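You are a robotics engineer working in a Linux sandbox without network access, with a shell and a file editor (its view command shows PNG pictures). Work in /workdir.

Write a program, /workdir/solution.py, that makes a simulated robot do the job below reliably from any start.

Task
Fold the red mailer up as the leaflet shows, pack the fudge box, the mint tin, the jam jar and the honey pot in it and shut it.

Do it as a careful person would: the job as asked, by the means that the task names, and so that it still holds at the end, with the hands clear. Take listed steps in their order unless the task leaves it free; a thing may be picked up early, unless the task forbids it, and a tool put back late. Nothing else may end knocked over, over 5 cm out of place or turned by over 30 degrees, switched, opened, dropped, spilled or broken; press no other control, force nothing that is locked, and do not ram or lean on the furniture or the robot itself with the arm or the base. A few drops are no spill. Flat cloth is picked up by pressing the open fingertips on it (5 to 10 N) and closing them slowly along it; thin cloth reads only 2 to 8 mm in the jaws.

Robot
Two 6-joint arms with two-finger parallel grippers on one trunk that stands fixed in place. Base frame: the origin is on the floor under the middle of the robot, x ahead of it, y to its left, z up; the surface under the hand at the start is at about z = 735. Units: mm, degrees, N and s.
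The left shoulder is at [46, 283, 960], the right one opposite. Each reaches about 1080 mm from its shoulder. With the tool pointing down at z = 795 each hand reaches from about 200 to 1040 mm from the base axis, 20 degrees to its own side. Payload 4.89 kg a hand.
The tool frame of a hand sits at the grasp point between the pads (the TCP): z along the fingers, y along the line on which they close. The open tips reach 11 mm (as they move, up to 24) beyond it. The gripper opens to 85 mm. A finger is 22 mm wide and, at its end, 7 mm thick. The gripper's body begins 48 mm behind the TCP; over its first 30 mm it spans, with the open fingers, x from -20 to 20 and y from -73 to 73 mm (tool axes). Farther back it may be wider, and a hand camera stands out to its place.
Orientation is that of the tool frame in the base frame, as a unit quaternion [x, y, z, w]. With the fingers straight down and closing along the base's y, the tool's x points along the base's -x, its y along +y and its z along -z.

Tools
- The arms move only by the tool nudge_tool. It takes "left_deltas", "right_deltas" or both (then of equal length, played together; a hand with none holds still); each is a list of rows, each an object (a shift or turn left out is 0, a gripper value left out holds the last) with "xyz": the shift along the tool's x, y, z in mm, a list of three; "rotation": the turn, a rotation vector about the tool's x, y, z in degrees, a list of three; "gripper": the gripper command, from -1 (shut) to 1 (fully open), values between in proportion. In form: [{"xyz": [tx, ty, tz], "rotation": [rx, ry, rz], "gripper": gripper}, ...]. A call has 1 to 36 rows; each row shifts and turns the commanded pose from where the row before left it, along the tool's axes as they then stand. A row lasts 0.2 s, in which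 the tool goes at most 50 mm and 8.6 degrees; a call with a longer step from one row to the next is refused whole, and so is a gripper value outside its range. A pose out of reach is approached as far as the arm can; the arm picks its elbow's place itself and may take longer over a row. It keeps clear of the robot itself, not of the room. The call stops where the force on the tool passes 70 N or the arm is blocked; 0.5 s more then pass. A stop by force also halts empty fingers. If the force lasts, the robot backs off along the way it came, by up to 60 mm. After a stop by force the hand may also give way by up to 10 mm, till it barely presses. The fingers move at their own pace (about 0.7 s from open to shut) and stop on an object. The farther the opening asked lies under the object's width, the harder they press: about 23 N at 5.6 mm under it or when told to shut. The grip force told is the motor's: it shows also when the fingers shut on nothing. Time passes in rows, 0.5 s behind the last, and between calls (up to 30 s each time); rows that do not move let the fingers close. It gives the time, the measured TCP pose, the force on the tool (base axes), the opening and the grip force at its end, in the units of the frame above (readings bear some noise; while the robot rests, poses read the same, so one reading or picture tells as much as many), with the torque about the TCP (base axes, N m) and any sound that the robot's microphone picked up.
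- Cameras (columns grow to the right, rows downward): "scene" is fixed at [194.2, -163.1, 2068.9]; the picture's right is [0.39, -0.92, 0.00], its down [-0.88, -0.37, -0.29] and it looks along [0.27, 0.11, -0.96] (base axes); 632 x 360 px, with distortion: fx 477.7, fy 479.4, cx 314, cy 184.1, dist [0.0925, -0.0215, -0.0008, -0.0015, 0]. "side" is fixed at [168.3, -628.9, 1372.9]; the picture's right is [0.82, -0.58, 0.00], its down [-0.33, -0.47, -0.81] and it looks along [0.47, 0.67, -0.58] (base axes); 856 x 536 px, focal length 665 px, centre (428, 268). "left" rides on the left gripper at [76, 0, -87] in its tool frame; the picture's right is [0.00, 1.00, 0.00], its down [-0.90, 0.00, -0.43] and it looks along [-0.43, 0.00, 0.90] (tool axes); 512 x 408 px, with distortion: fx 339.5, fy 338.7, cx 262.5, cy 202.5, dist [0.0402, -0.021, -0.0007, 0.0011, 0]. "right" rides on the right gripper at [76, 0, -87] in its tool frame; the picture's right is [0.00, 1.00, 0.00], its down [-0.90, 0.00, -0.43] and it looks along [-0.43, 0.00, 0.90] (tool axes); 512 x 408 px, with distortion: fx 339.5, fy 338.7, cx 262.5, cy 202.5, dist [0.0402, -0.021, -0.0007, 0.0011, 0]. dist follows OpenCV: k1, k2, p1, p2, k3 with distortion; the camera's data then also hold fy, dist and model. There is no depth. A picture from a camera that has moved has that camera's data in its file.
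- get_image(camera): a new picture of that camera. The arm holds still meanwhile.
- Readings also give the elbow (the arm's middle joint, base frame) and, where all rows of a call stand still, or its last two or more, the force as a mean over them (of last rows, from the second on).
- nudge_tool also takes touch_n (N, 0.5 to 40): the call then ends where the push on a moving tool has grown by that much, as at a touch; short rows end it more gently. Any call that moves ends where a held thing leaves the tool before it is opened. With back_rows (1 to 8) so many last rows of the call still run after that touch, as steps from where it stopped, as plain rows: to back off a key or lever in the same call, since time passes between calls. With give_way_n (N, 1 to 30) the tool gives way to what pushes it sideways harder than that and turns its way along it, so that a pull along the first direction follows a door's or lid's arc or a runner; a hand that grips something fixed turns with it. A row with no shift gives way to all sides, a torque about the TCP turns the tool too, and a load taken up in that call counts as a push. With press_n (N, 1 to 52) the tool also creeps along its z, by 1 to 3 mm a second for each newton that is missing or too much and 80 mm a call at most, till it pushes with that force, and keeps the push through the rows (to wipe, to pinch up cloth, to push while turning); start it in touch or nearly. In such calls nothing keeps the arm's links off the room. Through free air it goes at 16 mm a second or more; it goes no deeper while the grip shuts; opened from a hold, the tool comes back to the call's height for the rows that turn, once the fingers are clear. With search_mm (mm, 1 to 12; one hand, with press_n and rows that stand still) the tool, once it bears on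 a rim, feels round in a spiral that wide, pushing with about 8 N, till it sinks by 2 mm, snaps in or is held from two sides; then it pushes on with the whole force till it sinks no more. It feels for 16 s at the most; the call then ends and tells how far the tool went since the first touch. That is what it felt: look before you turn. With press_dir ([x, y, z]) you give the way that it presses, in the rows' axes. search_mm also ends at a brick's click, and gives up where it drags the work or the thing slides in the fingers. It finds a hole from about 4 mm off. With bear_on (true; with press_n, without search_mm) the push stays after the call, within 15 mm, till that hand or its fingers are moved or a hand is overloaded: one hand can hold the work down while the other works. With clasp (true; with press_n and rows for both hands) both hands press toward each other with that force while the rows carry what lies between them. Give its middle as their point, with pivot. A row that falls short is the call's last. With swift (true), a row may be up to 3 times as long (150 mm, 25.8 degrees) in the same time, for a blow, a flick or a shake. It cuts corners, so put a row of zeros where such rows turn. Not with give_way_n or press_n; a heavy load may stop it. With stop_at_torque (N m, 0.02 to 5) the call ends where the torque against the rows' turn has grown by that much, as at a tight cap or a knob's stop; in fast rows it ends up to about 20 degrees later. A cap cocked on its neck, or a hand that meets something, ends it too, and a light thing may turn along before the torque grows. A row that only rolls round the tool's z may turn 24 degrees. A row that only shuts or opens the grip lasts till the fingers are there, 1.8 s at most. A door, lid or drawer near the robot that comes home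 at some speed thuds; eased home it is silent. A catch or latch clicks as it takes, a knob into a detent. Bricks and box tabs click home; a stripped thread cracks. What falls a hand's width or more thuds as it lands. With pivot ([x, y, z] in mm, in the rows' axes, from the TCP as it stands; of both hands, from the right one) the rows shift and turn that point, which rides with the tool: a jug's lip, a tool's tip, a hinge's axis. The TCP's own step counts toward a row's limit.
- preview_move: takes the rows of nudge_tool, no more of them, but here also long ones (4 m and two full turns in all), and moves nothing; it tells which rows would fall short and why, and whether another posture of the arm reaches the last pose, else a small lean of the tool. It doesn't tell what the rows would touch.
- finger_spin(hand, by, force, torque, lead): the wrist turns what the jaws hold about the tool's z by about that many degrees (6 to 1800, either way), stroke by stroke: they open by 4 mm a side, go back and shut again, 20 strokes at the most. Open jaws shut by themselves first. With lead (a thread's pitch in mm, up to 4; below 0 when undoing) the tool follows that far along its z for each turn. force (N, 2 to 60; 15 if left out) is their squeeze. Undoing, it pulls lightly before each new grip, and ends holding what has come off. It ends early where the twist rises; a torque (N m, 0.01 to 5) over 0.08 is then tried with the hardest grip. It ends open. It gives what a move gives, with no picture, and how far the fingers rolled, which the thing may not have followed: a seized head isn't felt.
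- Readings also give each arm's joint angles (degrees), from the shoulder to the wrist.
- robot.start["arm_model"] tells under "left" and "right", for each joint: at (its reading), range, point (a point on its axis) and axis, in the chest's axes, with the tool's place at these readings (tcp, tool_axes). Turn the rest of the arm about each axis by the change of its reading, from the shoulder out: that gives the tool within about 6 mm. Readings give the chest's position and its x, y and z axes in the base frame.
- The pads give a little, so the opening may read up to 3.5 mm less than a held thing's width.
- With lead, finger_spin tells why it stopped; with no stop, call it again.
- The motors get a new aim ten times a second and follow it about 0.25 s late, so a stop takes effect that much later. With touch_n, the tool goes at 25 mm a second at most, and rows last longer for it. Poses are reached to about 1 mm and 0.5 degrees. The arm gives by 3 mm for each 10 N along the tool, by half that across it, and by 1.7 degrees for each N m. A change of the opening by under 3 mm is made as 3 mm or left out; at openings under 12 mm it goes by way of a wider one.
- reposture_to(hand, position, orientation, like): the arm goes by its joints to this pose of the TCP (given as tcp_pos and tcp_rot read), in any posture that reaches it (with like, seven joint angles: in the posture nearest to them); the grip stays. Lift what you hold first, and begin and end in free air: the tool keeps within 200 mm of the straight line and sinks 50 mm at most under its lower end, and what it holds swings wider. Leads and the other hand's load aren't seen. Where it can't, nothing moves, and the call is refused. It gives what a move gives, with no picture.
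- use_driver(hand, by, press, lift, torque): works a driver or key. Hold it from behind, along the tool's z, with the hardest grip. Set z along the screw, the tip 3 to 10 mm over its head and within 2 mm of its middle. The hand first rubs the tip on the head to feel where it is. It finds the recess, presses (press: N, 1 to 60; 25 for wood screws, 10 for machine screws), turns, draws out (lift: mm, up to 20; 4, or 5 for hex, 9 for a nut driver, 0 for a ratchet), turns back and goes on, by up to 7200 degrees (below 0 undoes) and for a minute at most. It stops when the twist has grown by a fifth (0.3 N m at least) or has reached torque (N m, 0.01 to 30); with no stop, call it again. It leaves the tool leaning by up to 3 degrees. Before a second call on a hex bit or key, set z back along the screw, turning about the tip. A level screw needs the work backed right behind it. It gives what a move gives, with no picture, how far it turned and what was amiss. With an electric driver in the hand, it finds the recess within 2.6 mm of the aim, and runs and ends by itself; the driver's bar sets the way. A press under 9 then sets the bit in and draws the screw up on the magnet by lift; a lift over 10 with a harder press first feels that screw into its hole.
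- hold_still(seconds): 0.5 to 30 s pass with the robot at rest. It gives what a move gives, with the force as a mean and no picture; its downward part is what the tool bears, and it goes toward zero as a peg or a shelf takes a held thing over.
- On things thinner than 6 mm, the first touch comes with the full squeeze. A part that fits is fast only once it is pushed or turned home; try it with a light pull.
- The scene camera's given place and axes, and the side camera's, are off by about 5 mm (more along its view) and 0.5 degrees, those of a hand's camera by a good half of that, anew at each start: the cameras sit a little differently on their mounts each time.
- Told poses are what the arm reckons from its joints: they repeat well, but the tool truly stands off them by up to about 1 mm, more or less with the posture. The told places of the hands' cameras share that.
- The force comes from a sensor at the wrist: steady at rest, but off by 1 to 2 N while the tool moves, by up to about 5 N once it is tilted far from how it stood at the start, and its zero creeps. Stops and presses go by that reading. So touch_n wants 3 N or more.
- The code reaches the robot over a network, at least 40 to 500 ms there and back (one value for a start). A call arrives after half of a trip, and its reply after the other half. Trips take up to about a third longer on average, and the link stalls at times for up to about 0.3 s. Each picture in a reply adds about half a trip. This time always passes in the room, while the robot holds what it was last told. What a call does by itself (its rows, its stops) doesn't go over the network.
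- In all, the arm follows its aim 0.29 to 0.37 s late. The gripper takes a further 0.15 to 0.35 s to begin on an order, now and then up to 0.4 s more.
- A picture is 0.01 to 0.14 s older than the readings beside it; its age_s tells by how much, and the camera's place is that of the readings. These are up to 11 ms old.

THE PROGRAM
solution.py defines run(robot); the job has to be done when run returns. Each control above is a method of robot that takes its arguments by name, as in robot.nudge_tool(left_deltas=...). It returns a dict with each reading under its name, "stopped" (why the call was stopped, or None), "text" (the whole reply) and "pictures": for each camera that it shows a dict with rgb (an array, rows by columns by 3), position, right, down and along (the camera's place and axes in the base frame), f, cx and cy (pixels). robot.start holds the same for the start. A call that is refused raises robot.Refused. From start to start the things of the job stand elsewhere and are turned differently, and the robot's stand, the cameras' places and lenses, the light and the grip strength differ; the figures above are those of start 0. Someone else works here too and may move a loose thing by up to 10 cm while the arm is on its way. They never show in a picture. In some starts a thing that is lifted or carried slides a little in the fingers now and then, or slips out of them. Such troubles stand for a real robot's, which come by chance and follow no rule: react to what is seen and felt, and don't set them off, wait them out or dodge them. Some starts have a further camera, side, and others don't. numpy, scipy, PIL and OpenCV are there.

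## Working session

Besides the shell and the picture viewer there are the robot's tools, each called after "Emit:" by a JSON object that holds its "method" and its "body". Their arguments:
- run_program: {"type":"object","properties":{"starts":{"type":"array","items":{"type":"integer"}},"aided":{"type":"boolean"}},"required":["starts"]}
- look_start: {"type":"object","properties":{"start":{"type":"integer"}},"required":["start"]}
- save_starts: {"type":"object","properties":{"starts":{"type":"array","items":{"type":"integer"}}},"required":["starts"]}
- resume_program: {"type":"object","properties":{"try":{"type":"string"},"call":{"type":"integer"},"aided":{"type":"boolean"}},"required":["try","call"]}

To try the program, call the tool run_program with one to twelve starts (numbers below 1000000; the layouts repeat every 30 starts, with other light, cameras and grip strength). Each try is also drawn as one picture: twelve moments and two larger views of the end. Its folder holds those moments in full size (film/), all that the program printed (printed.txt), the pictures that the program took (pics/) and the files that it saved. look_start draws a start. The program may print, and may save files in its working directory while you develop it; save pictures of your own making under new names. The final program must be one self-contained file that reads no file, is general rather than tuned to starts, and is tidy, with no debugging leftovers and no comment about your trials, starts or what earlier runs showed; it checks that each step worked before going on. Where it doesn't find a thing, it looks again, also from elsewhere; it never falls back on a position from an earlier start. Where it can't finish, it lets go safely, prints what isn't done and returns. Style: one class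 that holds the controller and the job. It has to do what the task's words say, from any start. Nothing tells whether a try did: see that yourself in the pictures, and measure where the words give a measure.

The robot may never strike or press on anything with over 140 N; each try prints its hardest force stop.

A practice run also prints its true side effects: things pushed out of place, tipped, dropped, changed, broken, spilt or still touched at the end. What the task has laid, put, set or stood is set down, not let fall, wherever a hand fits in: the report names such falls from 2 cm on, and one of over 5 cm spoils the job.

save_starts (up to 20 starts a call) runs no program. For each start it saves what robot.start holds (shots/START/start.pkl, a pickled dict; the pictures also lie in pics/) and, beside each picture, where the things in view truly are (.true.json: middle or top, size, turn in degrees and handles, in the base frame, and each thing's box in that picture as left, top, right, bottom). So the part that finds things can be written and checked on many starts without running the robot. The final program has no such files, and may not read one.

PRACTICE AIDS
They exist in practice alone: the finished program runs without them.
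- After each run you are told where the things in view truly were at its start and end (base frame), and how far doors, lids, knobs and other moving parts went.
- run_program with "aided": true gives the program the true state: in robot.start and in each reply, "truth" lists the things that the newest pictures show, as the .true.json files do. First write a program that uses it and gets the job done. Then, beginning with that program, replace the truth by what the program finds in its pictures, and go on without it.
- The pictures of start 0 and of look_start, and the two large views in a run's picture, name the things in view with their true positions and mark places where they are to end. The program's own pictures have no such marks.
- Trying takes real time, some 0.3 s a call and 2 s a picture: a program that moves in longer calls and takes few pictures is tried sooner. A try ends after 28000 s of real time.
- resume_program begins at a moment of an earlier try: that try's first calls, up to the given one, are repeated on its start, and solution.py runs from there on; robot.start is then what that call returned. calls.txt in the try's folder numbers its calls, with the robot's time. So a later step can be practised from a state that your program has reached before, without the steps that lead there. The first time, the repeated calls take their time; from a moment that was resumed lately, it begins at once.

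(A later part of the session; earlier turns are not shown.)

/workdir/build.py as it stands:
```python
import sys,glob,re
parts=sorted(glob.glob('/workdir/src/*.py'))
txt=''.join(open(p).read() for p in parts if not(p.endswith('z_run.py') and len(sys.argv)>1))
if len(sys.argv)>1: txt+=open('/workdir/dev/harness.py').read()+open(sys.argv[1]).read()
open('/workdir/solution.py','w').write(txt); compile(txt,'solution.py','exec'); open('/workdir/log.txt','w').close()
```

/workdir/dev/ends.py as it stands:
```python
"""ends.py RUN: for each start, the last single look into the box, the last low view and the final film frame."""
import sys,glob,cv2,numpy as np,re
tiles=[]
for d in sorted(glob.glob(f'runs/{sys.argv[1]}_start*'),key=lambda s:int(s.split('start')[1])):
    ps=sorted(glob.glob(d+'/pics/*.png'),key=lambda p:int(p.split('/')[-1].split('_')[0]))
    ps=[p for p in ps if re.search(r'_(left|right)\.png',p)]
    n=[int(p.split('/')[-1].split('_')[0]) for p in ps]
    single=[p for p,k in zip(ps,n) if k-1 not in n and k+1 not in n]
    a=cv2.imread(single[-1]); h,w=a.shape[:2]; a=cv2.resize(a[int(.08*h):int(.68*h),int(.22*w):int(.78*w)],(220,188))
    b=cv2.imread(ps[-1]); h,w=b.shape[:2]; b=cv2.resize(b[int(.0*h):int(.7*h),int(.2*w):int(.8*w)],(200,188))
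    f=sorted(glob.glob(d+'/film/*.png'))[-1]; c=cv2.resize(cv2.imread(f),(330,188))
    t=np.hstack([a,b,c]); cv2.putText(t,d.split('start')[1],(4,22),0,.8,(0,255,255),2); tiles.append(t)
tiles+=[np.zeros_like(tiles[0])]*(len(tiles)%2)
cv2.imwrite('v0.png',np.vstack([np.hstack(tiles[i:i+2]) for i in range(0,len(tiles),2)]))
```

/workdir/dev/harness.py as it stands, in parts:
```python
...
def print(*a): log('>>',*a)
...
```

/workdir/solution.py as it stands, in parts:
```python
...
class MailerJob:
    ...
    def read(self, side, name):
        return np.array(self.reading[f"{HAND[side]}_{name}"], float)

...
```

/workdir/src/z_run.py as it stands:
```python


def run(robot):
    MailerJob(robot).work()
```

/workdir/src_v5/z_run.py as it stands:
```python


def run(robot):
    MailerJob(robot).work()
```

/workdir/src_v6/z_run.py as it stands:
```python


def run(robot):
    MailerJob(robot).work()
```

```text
truly, at the end (base frame, mm): red mailer middle [507.0, -1.0, 736.0], turned -90.0 degrees; fudge box middle [481.0, -16.0, 749.0], turned -90.0 degrees; red mailer inside top [511.0, -1.0, 738.0], turned -90.0 degrees; mint tin middle [536.0, 24.0, 750.0], turned -60.0 degrees; jam jar middle [540.0, -37.0, 756.0], turned -134.0 degrees; honey pot middle [483.0, 44.0, 756.0], turned 4.0 degrees; red mailer left wall top middle [507.0, 95.0, 800.0], turned to 87.3 degrees (shut 90.0, open 0.0); red mailer right wall top middle [507.0, -96.0, 800.0], turned to 84.4 degrees (shut 90.0, open 0.0); red mailer left outer wall middle [507.0, 98.0, 768.0], turned to 89.6 degrees (shut 90.0, open 0.0); red mailer right outer wall middle [507.0, -99.0, 768.0], turned to 89.6 degrees (shut 90.0, open 0.0); red mailer left front ear middle [472.0, 95.0, 767.0], turned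 to 89.5 degrees (shut 90.0, open 0.0); red mailer left inner wall middle [507.0, 91.0, 769.0], turned to 92.1 degrees (shut 90.0, open 0.0); red mailer right front ear middle [472.0, -96.0, 767.0], turned to 89.7 degrees (shut 90.0, open 0.0); red mailer left lid wing middle [508.0, 86.0, 774.0], turned to 92.2 degrees (shut 90.0, open 0.0); red mailer right inner wall middle [507.0, -92.0, 769.0], turned to 94.9 degrees (shut 90.0, open 0.0); red mailer right lid wing middle [507.0, -87.0, 774.0], turned to 92.0 degrees (shut 90.0, open 0.0)
truly, parts that move: red mailer left inner wall turns from 90 (shut) to 0 (open) degrees: 0 at the start, 0 to 139.6 on the way, 92.1 at the end; red mailer left wall top turns from 90 (shut) to 0 (open) degrees: 0 at the start, -0.5 to 89.4 on the way, 87.3 at the end; red mailer left outer wall turns from 90 (shut) to 0 (open) degrees: 0 at the start, -2.3 to 90.6 on the way, 89.6 at the end; red mailer right inner wall turns from 90 (shut) to 0 (open) degrees: 0 at the start, 0 to 138.5 on the way, 94.9 at the end; red mailer right wall top turns from 90 (shut) to 0 (open) degrees: 0 at the start, 0 to 86.1 on the way, 84.4 at the end; red mailer left back ear turns from 90 (shut) to 0 (open) degrees: 0 at the start, -43.9 to 165.2 on the way, 89.6 at the end; red mailer right outer wall turns from 90 (shut) to 0 (open) degrees: 0 at the start, 0 to 90.5 on the way, 89.6 at the end; red mailer right front ear turns from 90 (shut) to 0 (open) degrees: -0 at the start, -30.8 to 167.1 on the way, 89.7 at the end

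start 169: the program ran to its end; ended at 803 s after 347 calls; force stops 0; side effects: none; picture: runs/075_start169/film.png
truly, at the start (base frame, mm): red mailer middle [710.0, -22.0, 736.0], turned -18.0 degrees; fudge box middle [613.0, -211.0, 746.0], turned -46.0 degrees; red mailer inside top [711.0, -18.0, 738.0], turned -18.0 degrees; mint tin middle [621.0, -401.0, 747.0], turned -156.0 degrees; jam jar middle [515.0, 185.0, 753.0], turned 122.0 degrees; honey pot middle [529.0, 480.0, 753.0], turned -130.0 degrees; red mailer front wall middle [681.0, -110.0, 736.0], turned to 0.0 degrees (shut 90.0, open 0.0); red mailer right front ear middle [798.0, -147.0, 736.0], turned to -0.0 degrees (shut 90.0, open 0.0); red mailer left lid wing middle [662.0, 188.0, 736.0], turned to 0.0 degrees (shut 90.0, open 0.0); red mailer left front ear middle [565.0, -72.0, 736.0], turned to -0.0 degrees (shut 90.0, open 0.0); red mailer left back ear middle [622.0, 103.0, 736.0], turned to 0.0 degrees (shut 90.0, open 0.0); red mailer right outer wall middle [834.0, -62.0, 736.0], turned to 0.0 degrees (shut 90.0, open 0.0); red mailer tuck flap middle [794.0, 237.0, 736.0], turned to -0.0 degrees (shut 90.0, open 0.0); red mailer lid middle [767.0, 153.0, 736.0], turned to -0.0 degrees (shut 90.0, open 0.0); red mailer right wall top middle [867.0, -73.0, 736.0], turned to 0.0 degrees (shut 90.0, open 0.0); red mailer left inner wall middle [521.0, 39.0, 736.0], turned to 0.0 degrees (shut 90.0, open 0.0)
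truly, at the end (base frame, mm): red mailer middle [550.0, -24.0, 736.0], turned -91.0 degrees; fudge box middle [525.0, -39.0, 749.0], turned -91.0 degrees; red mailer inside top [554.0, -24.0, 738.0], turned -91.0 degrees; mint tin middle [581.0, 2.0, 750.0], turned -155.0 degrees; jam jar middle [577.0, -61.0, 756.0], turned 121.0 degrees; honey pot middle [526.0, 22.0, 756.0], turned -131.0 degrees; red mailer left wall top middle [552.0, 71.0, 800.0], turned to 86.9 degrees (shut 90.0, open 0.0); red mailer right wall top middle [549.0, -119.0, 800.0], turned to 83.4 degrees (shut 90.0, open 0.0); red mailer left outer wall middle [552.0, 74.0, 768.0], turned to 89.6 degrees (shut 90.0, open 0.0); red mailer right outer wall middle [548.0, -123.0, 768.0], turned to 89.6 degrees (shut 90.0, open 0.0); red mailer left front ear middle [518.0, 72.0, 767.0], turned to 89.5 degrees (shut 90.0, open 0.0); red mailer right front ear middle [514.0, -118.0, 767.0], turned to 89.8 degrees (shut 90.0, open 0.0); red mailer right inner wall middle [549.0, -115.0, 769.0], turned to 95.9 degrees (shut 90.0, open 0.0); red mailer left inner wall middle [552.0, 67.0, 769.0], turned to 92.4 degrees (shut 90.0, open 0.0); red mailer left lid wing middle [553.0, 62.0, 774.0], turned to 92.6 degrees (shut 90.0, open 0.0); red mailer right lid wing middle [549.0, -110.0, 774.0], turned to 92.5 degrees (shut 90.0, open 0.0)
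truly, parts that move: red mailer front wall turns from 90 (shut) to 0 (open) degrees: 0 at the start, 0 to 149.7 on the way, 89.3 at the end; red mailer right front ear turns from 90 (shut) to 0 (open) degrees: -0 at the start, -32.7 to 168.5 on the way, 89.8 at the end; red mailer left lid wing turns from 90 (shut) to 0 (open) degrees: 0 at the start, -1.6 to 159.8 on the way, 92.6 at the end; red mailer left front ear turns from 90 (shut) to 0 (open) degrees: -0 at the start, -32.7 to 167.3 on the way, 89.5 at the end; red mailer left back ear turns from 90 (shut) to 0 (open) degrees: 0 at the start, -37.4 to 165.1 on the way, 89.6 at the end; red mailer right outer wall turns from 90 (shut) to 0 (open) degrees: 0 at the start, 0 to 90.5 on the way, 89.6 at the end; red mailer tuck flap turns from 90 (shut) to 0 (open) degrees: -0 at the start, -23.5 to 114 on the way, 88.4 at the end; red mailer lid turns from 90 (shut) to 0 (open) degrees: -0 at the start, -19.6 to 91.3 on the way, 91.2 at the end

start 171: the program ran to its end; ended at 758 s after 348 calls; force stops 0; side effects: none; picture: runs/075_start171/film.png
truly, at the start (base frame, mm): red mailer middle [573.0, -70.0, 736.0], turned -68.0 degrees; fudge box middle [490.0, -489.0, 746.0], turned 176.0 degrees; red mailer inside top [576.0, -69.0, 738.0], turned -68.0 degrees; mint tin middle [568.0, -407.0, 747.0], turned 17.0 degrees; jam jar middle [426.0, 145.0, 753.0], turned -131.0 degrees; honey pot middle [536.0, 183.0, 753.0], turned 145.0 degrees; red mailer left back ear middle [613.0, 77.0, 736.0], turned to 0.0 degrees (shut 90.0, open 0.0); red mailer left lid wing middle [705.0, 100.0, 736.0], turned to 0.0 degrees (shut 90.0, open 0.0); red mailer left inner wall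 middle [500.0, 115.0, 736.0], turned to -0.0 degrees (shut 90.0, open 0.0); red mailer left wall top middle [512.0, 83.0, 736.0], turned to -0.0 degrees (shut 90.0, open 0.0); red mailer left outer wall middle [525.0, 51.0, 736.0], turned to -0.0 degrees (shut 90.0, open 0.0); red mailer back wall middle [659.0, -36.0, 736.0], turned to 0.0 degrees (shut 90.0, open 0.0); red mailer lid middle [744.0, -3.0, 736.0], turned to -0.0 degrees (shut 90.0, open 0.0); red mailer right inner wall middle [646.0, -256.0, 736.0], turned to 0.0 degrees (shut 90.0, open 0.0); red mailer left front ear middle [442.0, 10.0, 737.0], turned to -0.0 degrees (shut 90.0, open 0.0); red mailer right wall top middle [633.0, -224.0, 736.0], turned to 0.0 degrees (shut 90.0, open 0.0)
truly, at the end (base frame, mm): red mailer middle [500.0, -65.0, 736.0], turned -92.0 degrees; fudge box middle [473.0, -80.0, 749.0], turned -92.0 degrees; red mailer inside top [504.0, -66.0, 738.0], turned -92.0 degrees; mint tin middle [528.0, -39.0, 750.0], turned 16.0 degrees; jam jar middle [527.0, -100.0, 756.0], turned -176.0 degrees; honey pot middle [476.0, -19.0, 756.0], turned 143.0 degrees; red mailer right wall top middle [497.0, -161.0, 800.0], turned to 87.9 degrees (shut 90.0, open 0.0); red mailer left wall top middle [502.0, 30.0, 800.0], turned to 85.1 degrees (shut 90.0, open 0.0); red mailer right outer wall middle [497.0, -164.0, 768.0], turned to 89.6 degrees (shut 90.0, open 0.0); red mailer left outer wall middle [503.0, 33.0, 768.0], turned to 89.6 degrees (shut 90.0, open 0.0); red mailer left front ear middle [468.0, 31.0, 767.0], turned to 89.5 degrees (shut 90.0, open 0.0); red mailer right front ear middle [463.0, -159.0, 767.0], turned to 89.8 degrees (shut 90.0, open 0.0); red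 mailer left inner wall middle [502.0, 26.0, 769.0], turned to 94.2 degrees (shut 90.0, open 0.0); red mailer right inner wall middle [497.0, -157.0, 769.0], turned to 91.4 degrees (shut 90.0, open 0.0); red mailer left lid wing middle [503.0, 21.0, 774.0], turned to 91.2 degrees (shut 90.0, open 0.0); red mailer right lid wing middle [498.0, -152.0, 774.0], turned to 92.0 degrees (shut 90.0, open 0.0)
truly, parts that move: red mailer left back ear turns from 90 (shut) to 0 (open) degrees: 0 at the start, -45.9 to 163.8 on the way, 89.6 at the end; red mailer left lid wing turns from 90 (shut) to 0 (open) degrees: 0 at the start, -1.8 to 158.4 on the way, 91.2 at the end; red mailer left inner wall turns from 90 (shut) to 0 (open) degrees: -0 at the start, -0 to 139.5 on the way, 94.2 at the end; red mailer left wall top turns from 90 (shut) to 0 (open) degrees: -0 at the start, -0.6 to 87 on the way, 85.1 at the end; red mailer left outer wall turns from 90 (shut) to 0 (open) degrees: -0 at the start, -2.6 to 90.5 on the way, 89.6 at the end; red mailer back wall turns from 90 (shut) to 0 (open) degrees: 0 at the start, -0.1 to 153.1 on the way, 91 at the end; red mailer lid turns from 90 (shut) to 0 (open) degrees: -0 at the start, -19.9 to 91.2 on the way, 91.2 at the end; red mailer right inner wall turns from 90 (shut) to 0 (open) degrees: 0 at the start, 0 to 139 on the way, 91.4 at the end

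start 177: the program ran to its end; ended at 829 s after 354 calls; force stops 0; side effects: none; picture: runs/075_start177/film.png
truly, at the start (base frame, mm): red mailer middle [586.0, 3.0, 736.0], turned -115.0 degrees; fudge box middle [554.0, -335.0, 746.0], turned 37.0 degrees; red mailer inside top [589.0, 1.0, 738.0], turned -115.0 degrees; mint tin middle [686.0, -459.0, 747.0], turned 43.0 degrees; jam jar middle [596.0, 293.0, 753.0], turned -36.0 degrees; honey pot middle [789.0, 211.0, 753.0], turned -39.0 degrees; red mailer left inner wall middle [671.0, 183.0, 736.0], turned to 0.0 degrees (shut 90.0, open 0.0); red mailer left wall top middle [656.0, 152.0, 736.0], turned to 0.0 degrees (shut 90.0, open 0.0); red mailer left outer wall middle [641.0, 120.0, 736.0], turned to 0.0 degrees (shut 90.0, open 0.0); red mailer left front ear middle [555.0, 153.0, 736.0], turned to -0.0 degrees (shut 90.0, open 0.0); red mailer left back ear middle [721.0, 74.0, 736.0], turned to 0.0 degrees (shut 90.0, open 0.0); red mailer right lid wing middle [705.0, -176.0, 736.0], turned to 0.0 degrees (shut 90.0, open 0.0); red mailer right inner wall middle [500.0, -177.0, 736.0], turned to 0.0 degrees (shut 90.0, open 0.0); red mailer right back ear middle [616.0, -147.0, 736.0], turned to 0.0 degrees (shut 90.0, open 0.0); red mailer front wall middle [502.0, 43.0, 736.0], turned to 0.0 degrees (shut 90.0, open 0.0); red mailer right wall top middle [515.0, -146.0, 736.0], turned to 0.0 degrees (shut 90.0, open 0.0)
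truly, at the end (base frame, mm): red mailer middle [544.0, -21.0, 736.0], turned -92.0 degrees; fudge box middle [519.0, -35.0, 749.0], turned 88.0 degrees; red mailer inside top [548.0, -21.0, 738.0], turned -92.0 degrees; mint tin middle [572.0, 5.0, 750.0], turned 41.0 degrees; jam jar middle [572.0, -57.0, 756.0], turned -38.0 degrees; honey pot middle [520.0, 25.0, 756.0], turned -41.0 degrees; red mailer right wall top middle [541.0, -116.0, 800.0], turned to 86.8 degrees (shut 90.0, open 0.0); red mailer left wall top middle [546.0, 74.0, 800.0], turned to 85.0 degrees (shut 90.0, open 0.0); red mailer right outer wall middle [541.0, -119.0, 768.0], turned to 89.6 degrees (shut 90.0, open 0.0); red mailer left outer wall middle [546.0, 78.0, 768.0], turned to 89.6 degrees (shut 90.0, open 0.0); red mailer left front ear middle [512.0, 75.0, 767.0], turned to 89.5 degrees (shut 90.0, open 0.0); red mailer right front ear middle [507.0, -115.0, 767.0], turned to 89.9 degrees (shut 90.0, open 0.0); red mailer right inner wall middle [541.0, -112.0, 769.0], turned to 92.6 degrees (shut 90.0, open 0.0); red mailer left inner wall middle [546.0, 71.0, 769.0], turned to 94.4 degrees (shut 90.0, open 0.0); red mailer right lid wing middle [542.0, -106.0, 774.0], turned to 92.9 degrees (shut 90.0, open 0.0); red mailer left lid wing middle [547.0, 65.0, 774.0], turned to 92.4 degrees (shut 90.0, open 0.0)
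truly, parts that move: red mailer left inner wall turns from 90 (shut) to 0 (open) degrees: 0 at the start, 0 to 139.4 on the way, 94.4 at the end; red mailer left wall top turns from 90 (shut) to 0 (open) degrees: 0 at the start, -0.6 to 87 on the way, 85 at the end; red mailer left outer wall turns from 90 (shut) to 0 (open) degrees: 0 at the start, -1.8 to 90.5 on the way, 89.6 at the end; red mailer left front ear turns from 90 (shut) to 0 (open) degrees: -0 at the start, -32.9 to 169.6 on the way, 89.5 at the end; red mailer left back ear turns from 90 (shut) to 0 (open) degrees: 0 at the start, -41.2 to 162.5 on the way, 89.6 at the end; red mailer right lid wing turns from 90 (shut) to 0 (open) degrees: 0 at the start, 0 to 161 on the way, 92.9 at the end; red mailer right inner wall turns from 90 (shut) to 0 (open) degrees: 0 at the start, 0 to 138.2 on the way, 92.6 at the end; red mailer right back ear turns from 90 (shut) to 0 (open) degrees: 0 at the start, -41.2 to 164.1 on the way, 89.8 at the end
```

```bash
cd /workdir; for d in runs/075_*; do echo "$d: $(grep -E '^>>|^!! c|stop:|Traceback' $d/mylog.txt | cut -c1-110 | tr '\n' '|')"; done; python3 - <<'EOF'
import glob,re
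import numpy as np
for f in sorted(glob.glob('runs/075_*/moves.txt')):
    out=[]; B=[]
    for l in open(f):
        if ' seat_tabs ' in l and l.startswith('c'):
            m=re.search(r'e\[([^\]]*)\] F\[([^\]]*)\]',l)
            e=float(m.group(1).split()[2]); F=float(m.group(2).split()[2])
            if e>4.5 or 'click' in l: out.append(f"{F:.0f}/{e:.0f}"+('*' if 'click' in l else ''))
        m=re.match(r'== t\d+ c\d+ inspect:(\w+) box\[([^\]]*)\]',l)
        if m: B.append((m.group(1),np.array(m.group(2).split(),float)))
    print(f[14:-10],' '.join(out),'|',' '.join(f"{n[5:9]}:{np.hypot(*(b-a)[:2]):.0f}/{(b-a)[2]:.0f}" for (_,a),(n,b) in zip(B,B[1:])))
EOF
python3 dev/ends.py 075
```

```text
runs/075_start152: >> The mailer is folded, packed and shut.|
runs/075_start154: >> The mailer is folded, packed and shut.|
runs/075_start157: >> The mailer is folded, packed and shut.|
runs/075_start159:    stop: carry shift_treat stopped in row 10 (right hand): the held thing left the tool; the commanded pose is|>> The fudge box slipped out of the fingers.|>> The mailer is folded, packed and shut.|
runs/075_start163:    stop: carry shift_treat stopped in row 7 (right hand): the held thing left the tool; the commanded pose is |>> The fudge box slipped out of the fingers.|   stop: carry shift_treat stopped in row 6 (right hand): the held thing left the tool; the commanded pose is |>> The fudge box slipped out of the fingers.|>> The mailer is folded, packed and shut.|
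runs/075_start166: >> The mailer is folded, packed and shut.|
runs/075_start169: >> The mailer is folded, packed and shut.|
runs/075_start171: >> The mailer is folded, packed and shut.|
runs/075_start172: >> The mailer is folded, packed and shut.|
runs/075_start175: >> The mailer is folded, packed and shut.|
runs/075_start177: >> The mailer is folded, packed and shut.|
runs/075_start178: >> The mailer is folded, packed and shut.|
152 24/9 22/8 23/9* 21/8 21/8 24/10* | fron:9/2 ears:0/-0 ears:2/-0 side:1/-1 side:1/-0 :1/-0 wing:0/0 wing:0/0 lid:1/0
154 23/8 6/7 28/10* 19/7 21/7 23/9* | fron:11/2 back:58/-0 ears:1/-0 ears:2/-1 side:1/-0 side:2/-1 :0/0 wing:0/0 wing:1/0 lid:2/0
157 22/8 33/9 19/8 22/8 28/11* 19/7 25/7 21/8* | fron:11/2 back:106/0 ears:0/0 ears:2/-1 side:1/-1 side:1/-1 :0/0 wing:0/0 wing:1/0 lid:2/0
159 23/9 13/8 27/10 18/10 30/12* 20/8 22/8 24/9* | fron:9/2 ears:1/0 ears:2/-1 side:1/-1 side:1/-0 :0/-0 wing:1/0 wing:0/0 lid:1/0
163 12/5 24/10 22/9 25/10 24/10 30/11* 21/8 17/8 26/10* | fron:11/2 ears:1/0 ears:2/-1 side:3/-2 side:1/-1 :0/0 wing:0/0 wing:0/0 lid:1/0
166 24/8 25/7 23/7 18/7 32/11* 21/8 22/8 25/9* | fron:10/2 ears:1/-0 ears:1/-0 side:2/-1 side:1/-1 :0/0 wing:0/-0 wing:1/0 lid:1/0
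169 24/9 18/8 26/11 18/11 28/12* 20/7 23/6 21/7* | fron:11/2 ears:1/-0 ears:2/-1 side:3/-2 side:1/-1 :0/-0 wing:0/0 wing:0/0 lid:1/0
171 24/8 24/8 24/8 28/8 24/8* 19/6 16/7 28/10* | fron:10/2 ears:1/0 ears:1/-0 side:4/-2 side:2/-1 :0/0 wing:0/0 wing:1/0 lid:1/0
172 23/10 21/9 25/10 22/10 28/12* 20/8 15/8 23/10* | fron:11/2 ears:0/0 ears:2/-1 side:4/-2 side:2/-1 :1/0 wing:0/0 wing:0/0 lid:1/-0
175 20/9 22/9 23/10 21/10 26/12* 20/7 10/7 28/10* | fron:10/2 back:112/-0 ears:1/0 ears:2/-1 side:3/-2 side:2/-0 :0/-0 wing:0/-0 wing:0/0 lid:4/0
177 24/10 25/9 21/9 29/9 22/9* 19/8 18/8 26/10* | fron:10/2 ears:0/-0 ears:2/-0 side:2/-2 side:1/-1 :0/0 wing:0/0 wing:0/0 lid:1/0
178 10/5 21/9 22/8 23/9 19/10 29/12* 21/8 18/7 28/10* | fron:11/2 back:61/0 ears:1/-0 ears:1/-0 side:3/-2 side:1/-1 :0/0 wing:0/0 wing:0/0 lid:1/0
```

View /workdir/v0.png

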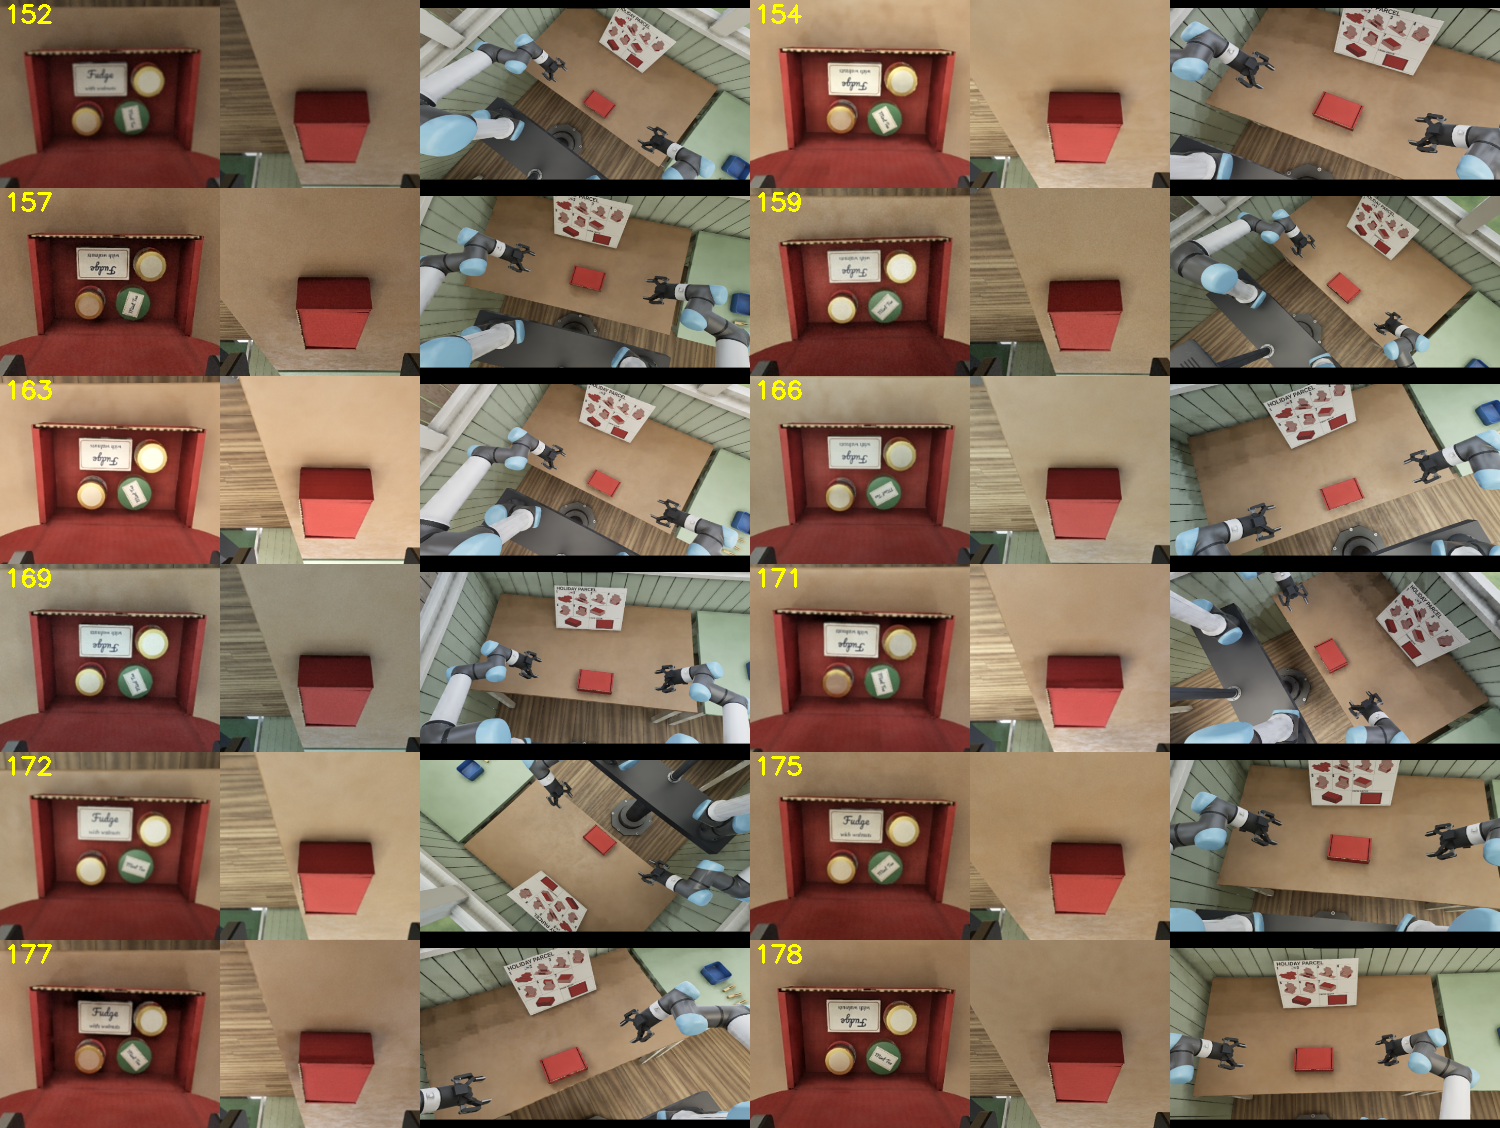

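```bash
cd /workdir && python3 build.py && wc -l solution.py && awk 'length>120' solution.py | wc -l && python3 -c "import ast;ast.parse(open('solution.py').read());print('ok')" && grep -n -i -E "open\(|pickle|truth|debug|imwrite|savez|start [0-9]|trial|batch|TODO|harness|mylog" solution.py; cp solution.py dev/final_076.py; ls src
```

```text
1351 solution.py
0
ok
285:    trials = []
293:        trials.append((score.max(), *([xs[column], ys[row]] - (turn_z(heading) @ BLANK_MIDDLE)[:2]), wrap(heading)))
294:    return np.array(max(trials)[1:])
487:            batch = {side: (own + own[-1:] * count)[:count] for side, own in poses.items() if own}
489:                f"{HAND[side]}_deltas": self.rows(side, own) for side, own in batch.items()})
492:            for side, own in batch.items():
496:                for side in batch:
506:                for side, own in batch.items():
a_head.py
a_vision.py
b_motion.py
d_look.py
d_slide.py
e_fold.py
f_pack.py
g_shut.py
h_job.py
z_run.py
```

```bash
cd /workdir && sed -n 1,330p solution.py
```

```text
"""Fold the red mailer, pack the four treats in it and shut it.

Mailer frame: the origin is on the table under the middle of the base, x runs to
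the robot's right along the box, y towards the lid and z up. Motions are written
for the right hand and mirrored in x for the left one.
"""
import re
from collections import namedtuple
from contextlib import suppress

import cv2
import numpy as np
from scipy.spatial import cKDTree
from scipy.spatial.transform import Rotation

RIGHT, LEFT = 1, -1
HAND = {RIGHT: "right", LEFT: "left"}
POINTING_DOWN = np.diag([-1.0, 1.0, -1.0])
HAND_CAMERA, SIGHT = np.array([76.0, 0.0, -87.0]), 17.0
STIFFNESS = 2.4  # N for each mm that an arm is pushed up off its aim
TABLE, CARD, FINGER = 735.0, 3.0, 7.5
HALF_LENGTH, HALF_DEPTH, WALL = 98.0, 61.5, 63.5
BLANK_MIDDLE = np.array([0.0, 65.0, 0.0])
# The hand's yaw, the tilt and length of its line of sight, and how far to its own side it aims.
CALIBRATION_VIEWS = [(90, 35, 430, 0), (130, 16, 330, 60), (20, 25, 400, 0), (-50, 16, 260, 110)]
# Pairs of opposite corners by which the flat blank can be slid.
CAGE_CORNERS = [(far, near) for far in ((82.5, 301.0), (229.5, 57.0)) for near in ((-229.5, -57.0), (-152.5, -121.5))]

# Treat: its width in the jaws, its height, the size of the white on its top, how high the fingertips hold it,
# its place in the box and the hand's lean.
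Treat = namedtuple("Treat", "width height label grip place lean")
TREATS = {
    "fudge box": Treat(70.0, 22.0, (70.0, 42.0), 7.0, (16.0, -26.0), 0.0),
    "mint tin": Treat(49.0, 24.0, (34.0, 22.0), 9.0, (-26.0, 29.0), 20.0),
    "jam jar": Treat(42.0, 36.0, (29.0, 29.0), 20.0, (35.0, 30.0), 20.0),
    "honey pot": Treat(42.0, 36.0, (29.0, 29.0), 23.5, (-45.0, -24.0), 0.0),
}
# Fit: the mailer's pose and folds, the cameras' offsets, and for each view the edge points confirmed and expected.
Fit = namedtuple("Fit", "box angles mounts confirmed expected")


def symmetric(half):
    return half + [(-x, y) for x, y in half[::-1]]


# Panel: its parent, a point on its crease, the direction in which it leaves the crease, and its outline.
PANELS = {
    "base": (None, None, None, symmetric([(98.2, -61.5), (98.2, 61.5)])),
    "front": ("base", (0, -61.5), (0, -1),
              symmetric([(0, -113.5), (8, -117), (11, -124.7), (95, -124.7), (95, -61.5)])),
    "back": ("base", (0, 61.5), (0, 1), symmetric([(95, 61.5), (95, 124.5)])),
    "lid": ("back", (0, 124.5), (0, 1), symmetric([(87, 124.5), (87, 244)])),
    "tuck": ("lid", (0, 244), (0, 1), symmetric([(82.5, 244), (82.5, 281), (80, 291), (73, 298.5), (63, 301)])),
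}
SIDE_PANELS = {
    "front ear": ("front", 95.0, [(95, -64), (150, -64), (152.5, -67), (152.5, -106), (127, -121), (95, -123)]),
    "back ear": ("back", 95.0, [(95, 123), (127, 121), (152.5, 106), (152.5, 67), (150, 64), (95, 64)]),
    "wing": ("lid", 87.0,
             [(87, 239), (141.3, 218.6), (141.3, 177), (131.3, 161), (117, 141.5), (100.7, 129), (87, 127)]),
    "outer": ("base", 98.2, [(98.2, 63), (161.3, 63), (161.3, -63), (98.2, -63)]),
    "top": ("outer", 161.3, [(161.3, 58.5), (168.1, 58.5), (168.1, -58.5), (161.3, -58.5)]),
    "inner": ("top", 168.1, [(168.1, 58.5), (229.5, 56), (229.5, -56), (168.1, -58.5)]),
}
PANELS.update({(name, side): ((parent, side) if parent in SIDE_PANELS else parent, (side * crease, 0), (side, 0),
                              [(side * x, y) for x, y in outline[::side]])
               for name, (parent, crease, outline) in SIDE_PANELS.items() for side in HAND})


class Trouble(Exception):
    """A motion or a step did not work."""


class OutOfReach(Trouble):
    """A hand fell short of its aim."""


def sind(angle):
    return np.sin(np.radians(angle))


def cosd(angle):
    return np.cos(np.radians(angle))


def wrap(angle):
    return (angle + 180.0) % 360.0 - 180.0


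def turn_z(angle):
    c, s = cosd(angle), sind(angle)
    return np.array([[c, -s, 0.0], [s, c, 0.0], [0.0, 0.0, 1.0]])


def placed(points, pose):
    """Base-frame x and y of mailer-frame points, the mailer lying at `pose`."""
    return np.asarray(points) @ turn_z(pose[2])[:2, :2].T + pose[:2]


def attitude(lean, yaw):
    """Tool axes of a hand turned by yaw about the vertical, its wrist leaning towards `lean`."""
    swing = Rotation.from_rotvec(np.radians([-lean[1], lean[0], 0.0])).as_matrix()
    return swing @ turn_z(yaw) @ POINTING_DOWN


def gap(points, others):
    """The least distance between two sets of points."""
    return np.linalg.norm(points[:, None] - others[None], axis=2).min(initial=np.inf)


def arm_span(side, spots):
    """How far spots lie from the upright axis of an arm."""
    return np.linalg.norm(np.asarray(spots)[..., :2] - [60.0, -420.0 * side], axis=-1)


def tip_reach(width):
    """How far the fingertips stand beyond the TCP at this opening."""
    return np.sqrt(57.5 ** 2 - (width / 2 - 5.5) ** 2) - 33.0


def panel_frames(angles):
    """For each panel, the rotation and shift that take its points on the flat blank to where the folds put them."""
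    frames = {"base": (np.eye(3), np.zeros(3))}
    for name, (parent, crease, outward, _) in PANELS.items():
        if parent:
            cross = np.array([[0, 0, -outward[0]], [0, 0, -outward[1]], [*outward, 0]], float)
            angle = angles.get(name, 0.0)
            fold = np.eye(3) + sind(angle) * cross + (1.0 - cosd(angle)) * cross @ cross
            pivot = np.array([*crease, CARD / 2])
            turn, shift = frames[parent]
            frames[name] = (turn @ fold, turn @ (pivot - fold @ pivot) + shift)
    return frames


def outline_points():
    """Points along each panel's outline, with the outline's direction and outward normal (none at the corners)."""
    points, panels = [], []
    for number, (*_, outline) in enumerate(PANELS.values()):
        corners = np.c_[outline, np.zeros(len(outline))]
        sense = np.sign(np.cross(corners, np.roll(corners, -1, axis=0))[:, 2].sum())
        for start, end in zip(corners, np.roll(corners, -1, axis=0)):
            length = np.linalg.norm(end - start)
            along = (end - start) / max(length, 1e-9)
            outward = sense * np.cross(along, [0, 0, 1])
            points.append(np.r_[start, np.zeros(6)])
            points += [np.r_[start + part * along, along, outward] for part in np.arange(4.0, length - 3.0, 6.0)]
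        panels += [number] * (len(points) - len(panels))
    return np.array(points), np.array(panels)


OUTLINE, OUTLINE_PANEL = outline_points()


def make_view(picture, camera):
    """A picture with its camera's axes, its redness, and the pixels that the open fingers leave free."""
    view = dict(picture, camera=camera, axes=np.array([picture["right"], picture["down"], picture["along"]], float))
    view["rgb"] = picture["rgb"].astype(np.float32)
    view["redness"] = view["rgb"] @ np.float32([1.0, -2.1, 1.0])
    rows, columns = np.indices(view["redness"].shape)
    across, down = np.abs(columns - picture["cx"]) / picture["f"], (rows - picture["cy"]) / picture["f"]
    fingers = (down > 0.11) & (across > 0.32 + 0.5 * np.maximum(down - 0.3, 0.0)) & (camera in HAND.values())
    view["free"] = np.float32(~fingers)
    view["red"] = np.where(view["redness"] > 15.0, 1, -1).astype(np.float32) * view["free"]
    return view


def remounted(view, mounts):
    """The view with its camera's offset from the told place (a shift and a turn in its own axes) put right."""
    offset = mounts.get(view["camera"], np.zeros(6))
    return dict(view, position=view["position"] + offset[:3] @ view["axes"],
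                axes=Rotation.from_rotvec(offset[3:], degrees=True).as_matrix() @ view["axes"])


def project(view, points):
    local = (points - view["position"]) @ view["axes"].T
    x, y = np.moveaxis(local[..., :2] / np.maximum(local[..., 2:], 1.0), -1, 0)
    k1, k2, p1, p2, k3 = view.get("dist", np.zeros(5))
    square = np.minimum(x * x + y * y, 1.5)
    radial = 1.0 + square * (k1 + square * (k2 + square * k3)) + 2.0 * (p1 * y + p2 * x)
    return np.stack([view["f"] * (x * radial + p2 * square) + view["cx"],
                     view.get("fy", view["f"]) * (y * radial + p1 * square) + view["cy"]], -1).clip(-5000, 5000)


def sample(image, pixels):
    return cv2.remap(image, np.float32(pixels), None, cv2.INTER_LINEAR)


def grid(xs, ys, height):
    return np.stack(np.broadcast_arrays(xs[None, :], ys[:, None], TABLE + height), -1)


def place_points(points, panels, box, angles):
    """Base-frame places of points on the flat blank; `panels` numbers the panel of each."""
    turns, shifts = (np.array(part)[panels] for part in zip(*panel_frames(angles).values()))
    return (np.einsum("nij,nj->ni", turns, points) + shifts) @ turn_z(box[2]).T + [box[0], box[1], TABLE]


def faces(view, box, angles):
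    """The outline points of all panels on the face that each turns to the camera: on the blank, and as pixels."""
    low, high = (place_points(OUTLINE[:, :3] + [0, 0, z], OUTLINE_PANEL, box, angles) for z in (0.0, CARD))
    upper = np.sum((view["position"] - low) * (high - low), axis=1) > CARD ** 2 / 2
    return OUTLINE[:, :3] + np.outer(upper, [0, 0, CARD]), project(view, np.where(upper[:, None], high, low))


def silhouette(view, pixels):
    mask = np.zeros(view["red"].shape, np.float32)
    for outline in np.split(np.int32(16 * pixels), np.flatnonzero(np.diff(OUTLINE_PANEL)) + 1):
        cv2.fillPoly(mask, [outline], 1.0, shift=4)
    return mask


def find_edges(view, box, angles, reach):
    """Where the red ends near the model's silhouette: the model's points, their panels, pixels and normals."""
    flat, pixels = faces(view, box, angles)
    along, outward = (project(view, place_points(flat + OUTLINE[:, part], OUTLINE_PANEL, box, angles)) - pixels
                      for part in (slice(3, 6), slice(6, 9)))
    normals = along[:, ::-1] * [1, -1] / np.maximum(np.linalg.norm(along, axis=1, keepdims=True), 1e-9)
    normals *= np.sign(np.sum(normals * outward, axis=1, keepdims=True))
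    steps = np.arange(-reach - 3.0, reach + 3.1, 0.5)
    lines = pixels[:, None] + steps[:, None] * normals[:, None]
    model = sample(silhouette(view, pixels), lines)
    usable = ((model[:, (steps >= 2.0) & (steps <= 5.0)].max(axis=1) < 0.5)
              & (model[:, (steps <= -2.0) & (steps >= -4.0)].min(axis=1) > 0.5)
              & (sample(view["free"], lines).min(axis=1) > 0.99))
    profile = sample(view["redness"], lines)
    inside, middle, outside = profile[:, :-12], profile[:, 6:-6], profile[:, 12:]
    level = middle - (inside + outside) / 2
    crossing = (level[:, :-1] >= 0) & (level[:, 1:] < 0) & (inside[:, 1:] > 22.0) & (outside[:, 1:] < 12.0)
    offsets = steps[6:-7] + 0.5 * level[:, :-1] / np.maximum(level[:, :-1] - level[:, 1:], 1e-6)
    offsets = np.take_along_axis(offsets, np.where(crossing, np.abs(offsets), 99.0).argmin(axis=1)[:, None], 1)
    found = usable & crossing.any(axis=1)
    return (flat[found], OUTLINE_PANEL[found], (pixels + offsets * normals)[found], normals[found]), usable.sum()


def fit_mailer(views, box, angles, loose=(), cameras=()):
    """Fit the mailer's pose, its `loose` folds and the mounts of `cameras` to the edges of the red."""
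    values = prior = np.r_[box, [angles.get(name, 0.0) for name in loose], np.zeros(6 * len(cameras))]
    spread = np.r_[20.0, 20.0, 5.0, [6.0] * len(loose), [2.0, 2.0, 4.0, 0.25, 0.25, 0.25] * len(cameras)]

    def unpack(values):
        return (values[:3], {**angles, **dict(zip(loose, values[3:]))},
                dict(zip(cameras, values[3 + len(loose):].reshape(-1, 6))))

    def misses(values):
        pose, folds, mounts = unpack(values)
        return [np.sum((project(remounted(view, mounts), place_points(flat, panels, pose, folds)) - seen) * normals, 1)
                for view, (flat, panels, seen, normals) in zip(views, edges)]

    for reach in (14, 8, 4, 3):
        pose, folds, mounts = unpack(values)
        edges, expected = zip(*(find_edges(remounted(view, mounts), pose, folds, reach) for view in views))
        for _ in range(3):
            miss = np.concatenate(misses(values))
            slopes = np.array([(np.concatenate(misses(values + change)) - miss) / 0.02
                               for change in 0.02 * np.eye(len(values))])
            weighted = slopes / (1.0 + (miss / (0.2 * reach)) ** 2)
            values = values - np.linalg.solve(weighted @ slopes.T + np.diag(spread ** -2),
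                                              weighted @ miss + (values - prior) / spread ** 2)
    return Fit(*unpack(values), np.array([np.sum(np.abs(miss) < 1.5) for miss in misses(values)]), np.array(expected))


def scan_mailer(views, box, angles, wanted, roam):
    """A rough pose and rough folds: each value in turn is set to where the model covers the red best.

    A fold in `wanted` is tried from its last angle to its wanted range, the pose up to `roam` mm away.
    """
    def cover(state):
        pose = np.array([state[axis] for axis in range(3)])
        return sum(np.sum(silhouette(view, faces(view, pose, state)[1]) * view["red"]) for view in views)

    spans = {axis: box[axis] + np.array([-part, part]) * roam for axis, part in enumerate((1.0, 1.0, 0.3))}
    for name, (low, high) in wanted.items():
        spans[name] = (min(angles[name] - 10.0, low), max(angles[name] + 10.0, high))
    state = likely = {**angles, **dict(enumerate(box)), **{name: np.mean(limits) for name, limits in wanted.items()}}
    for _ in range(3):
        for key, span in spans.items():
            state = {**state, key: max(np.linspace(*span, 35),
                                       key=lambda value: cover({**state, key: value}) - 2.0 * abs(value - likely[key]))}
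    return np.array([state[axis] for axis in range(3)]), {name: state[name] for name in PANELS}


def search_blank(views):
    """The rough pose of the flat blank: its shape is tried at all places and turns on a map of the red."""
    xs, ys = np.arange(150.0, 1100.0, 5.0), np.arange(-600.0, 600.0, 5.0)
    red = np.sign(sum(sample(view["red"], project(view, grid(xs, ys, CARD))) for view in views))
    trials = []
    for heading in range(0, 360, 3):
        shape = np.zeros((113, 113), np.float32)
        for *_, outline in PANELS.values():
            corners = (np.array(outline) - BLANK_MIDDLE[:2]) @ turn_z(heading)[:2, :2].T / 5.0 + 56
            cv2.fillPoly(shape, [np.int32(16 * corners)], 1.0, shift=4)
        score = cv2.filter2D(red, -1, 2.0 * shape - cv2.dilate(shape, np.ones((7, 7))), borderType=cv2.BORDER_CONSTANT)
        row, column = np.unravel_index(score.argmax(), score.shape)
        trials.append((score.max(), *([xs[column], ys[row]] - (turn_z(heading) @ BLANK_MIDDLE)[:2]), wrap(heading)))
    return np.array(max(trials)[1:])


def colour_jumps(views, points):
    """How much the colour changes, all along it, across each column of a grid of points on the table."""
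    jumps, counts = 0.0, 10.0
    for view in views:
        pixels = project(view, points)
        colour = np.log(cv2.blur(sample(view["rgb"], pixels), (3, 1)) + 10.0)
        free = sample(view["free"], pixels) > 0.99
        seen = free[:, 10:] & free[:, :-10]
        jump = np.minimum(np.linalg.norm(colour[:, 8:-2] - colour[:, 2:-8], axis=2), 0.25)
        jumps, counts = jumps + np.sum(seen * jump, axis=0), counts + seen.sum(axis=0)
    return np.pad(jumps / counts, 5)


def find_table_edge(views):
    """The base x of the table's front edge."""
    xs = np.arange(235.0, 560.0)
    return float(xs[colour_jumps(views, grid(xs, np.arange(-480.0, 481.0, 8.0), 0.0)).argmax()])


def find_table_end(views, edge):
    """The base y of the table's left end, where a wall stands, or of the farthest table that matters."""
    ys = np.arange(480.0, 720.0)
    jumps = colour_jumps(views, grid(np.arange(edge + 20.0, edge + 450.0, 8.0), ys, 0.0).swapaxes(0, 1).copy())
    return float(ys[np.argmax(np.r_[jumps[:-1] > 0.14, True])])


def relative_colour(view):
    """The logarithm of each pixel's colour, taken against that of the table."""
    rgb = view["rgb"] + 5.0
    tan = (view["red"] < 0) & (rgb[..., 2] < 0.82 * rgb[..., 0]) & (rgb[..., 0] > 70.0)
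    return np.log(rgb / np.median(rgb[tan] if tan.any() else rgb.reshape(-1, 3), axis=0))


def find_leaflet(views, edge):
```

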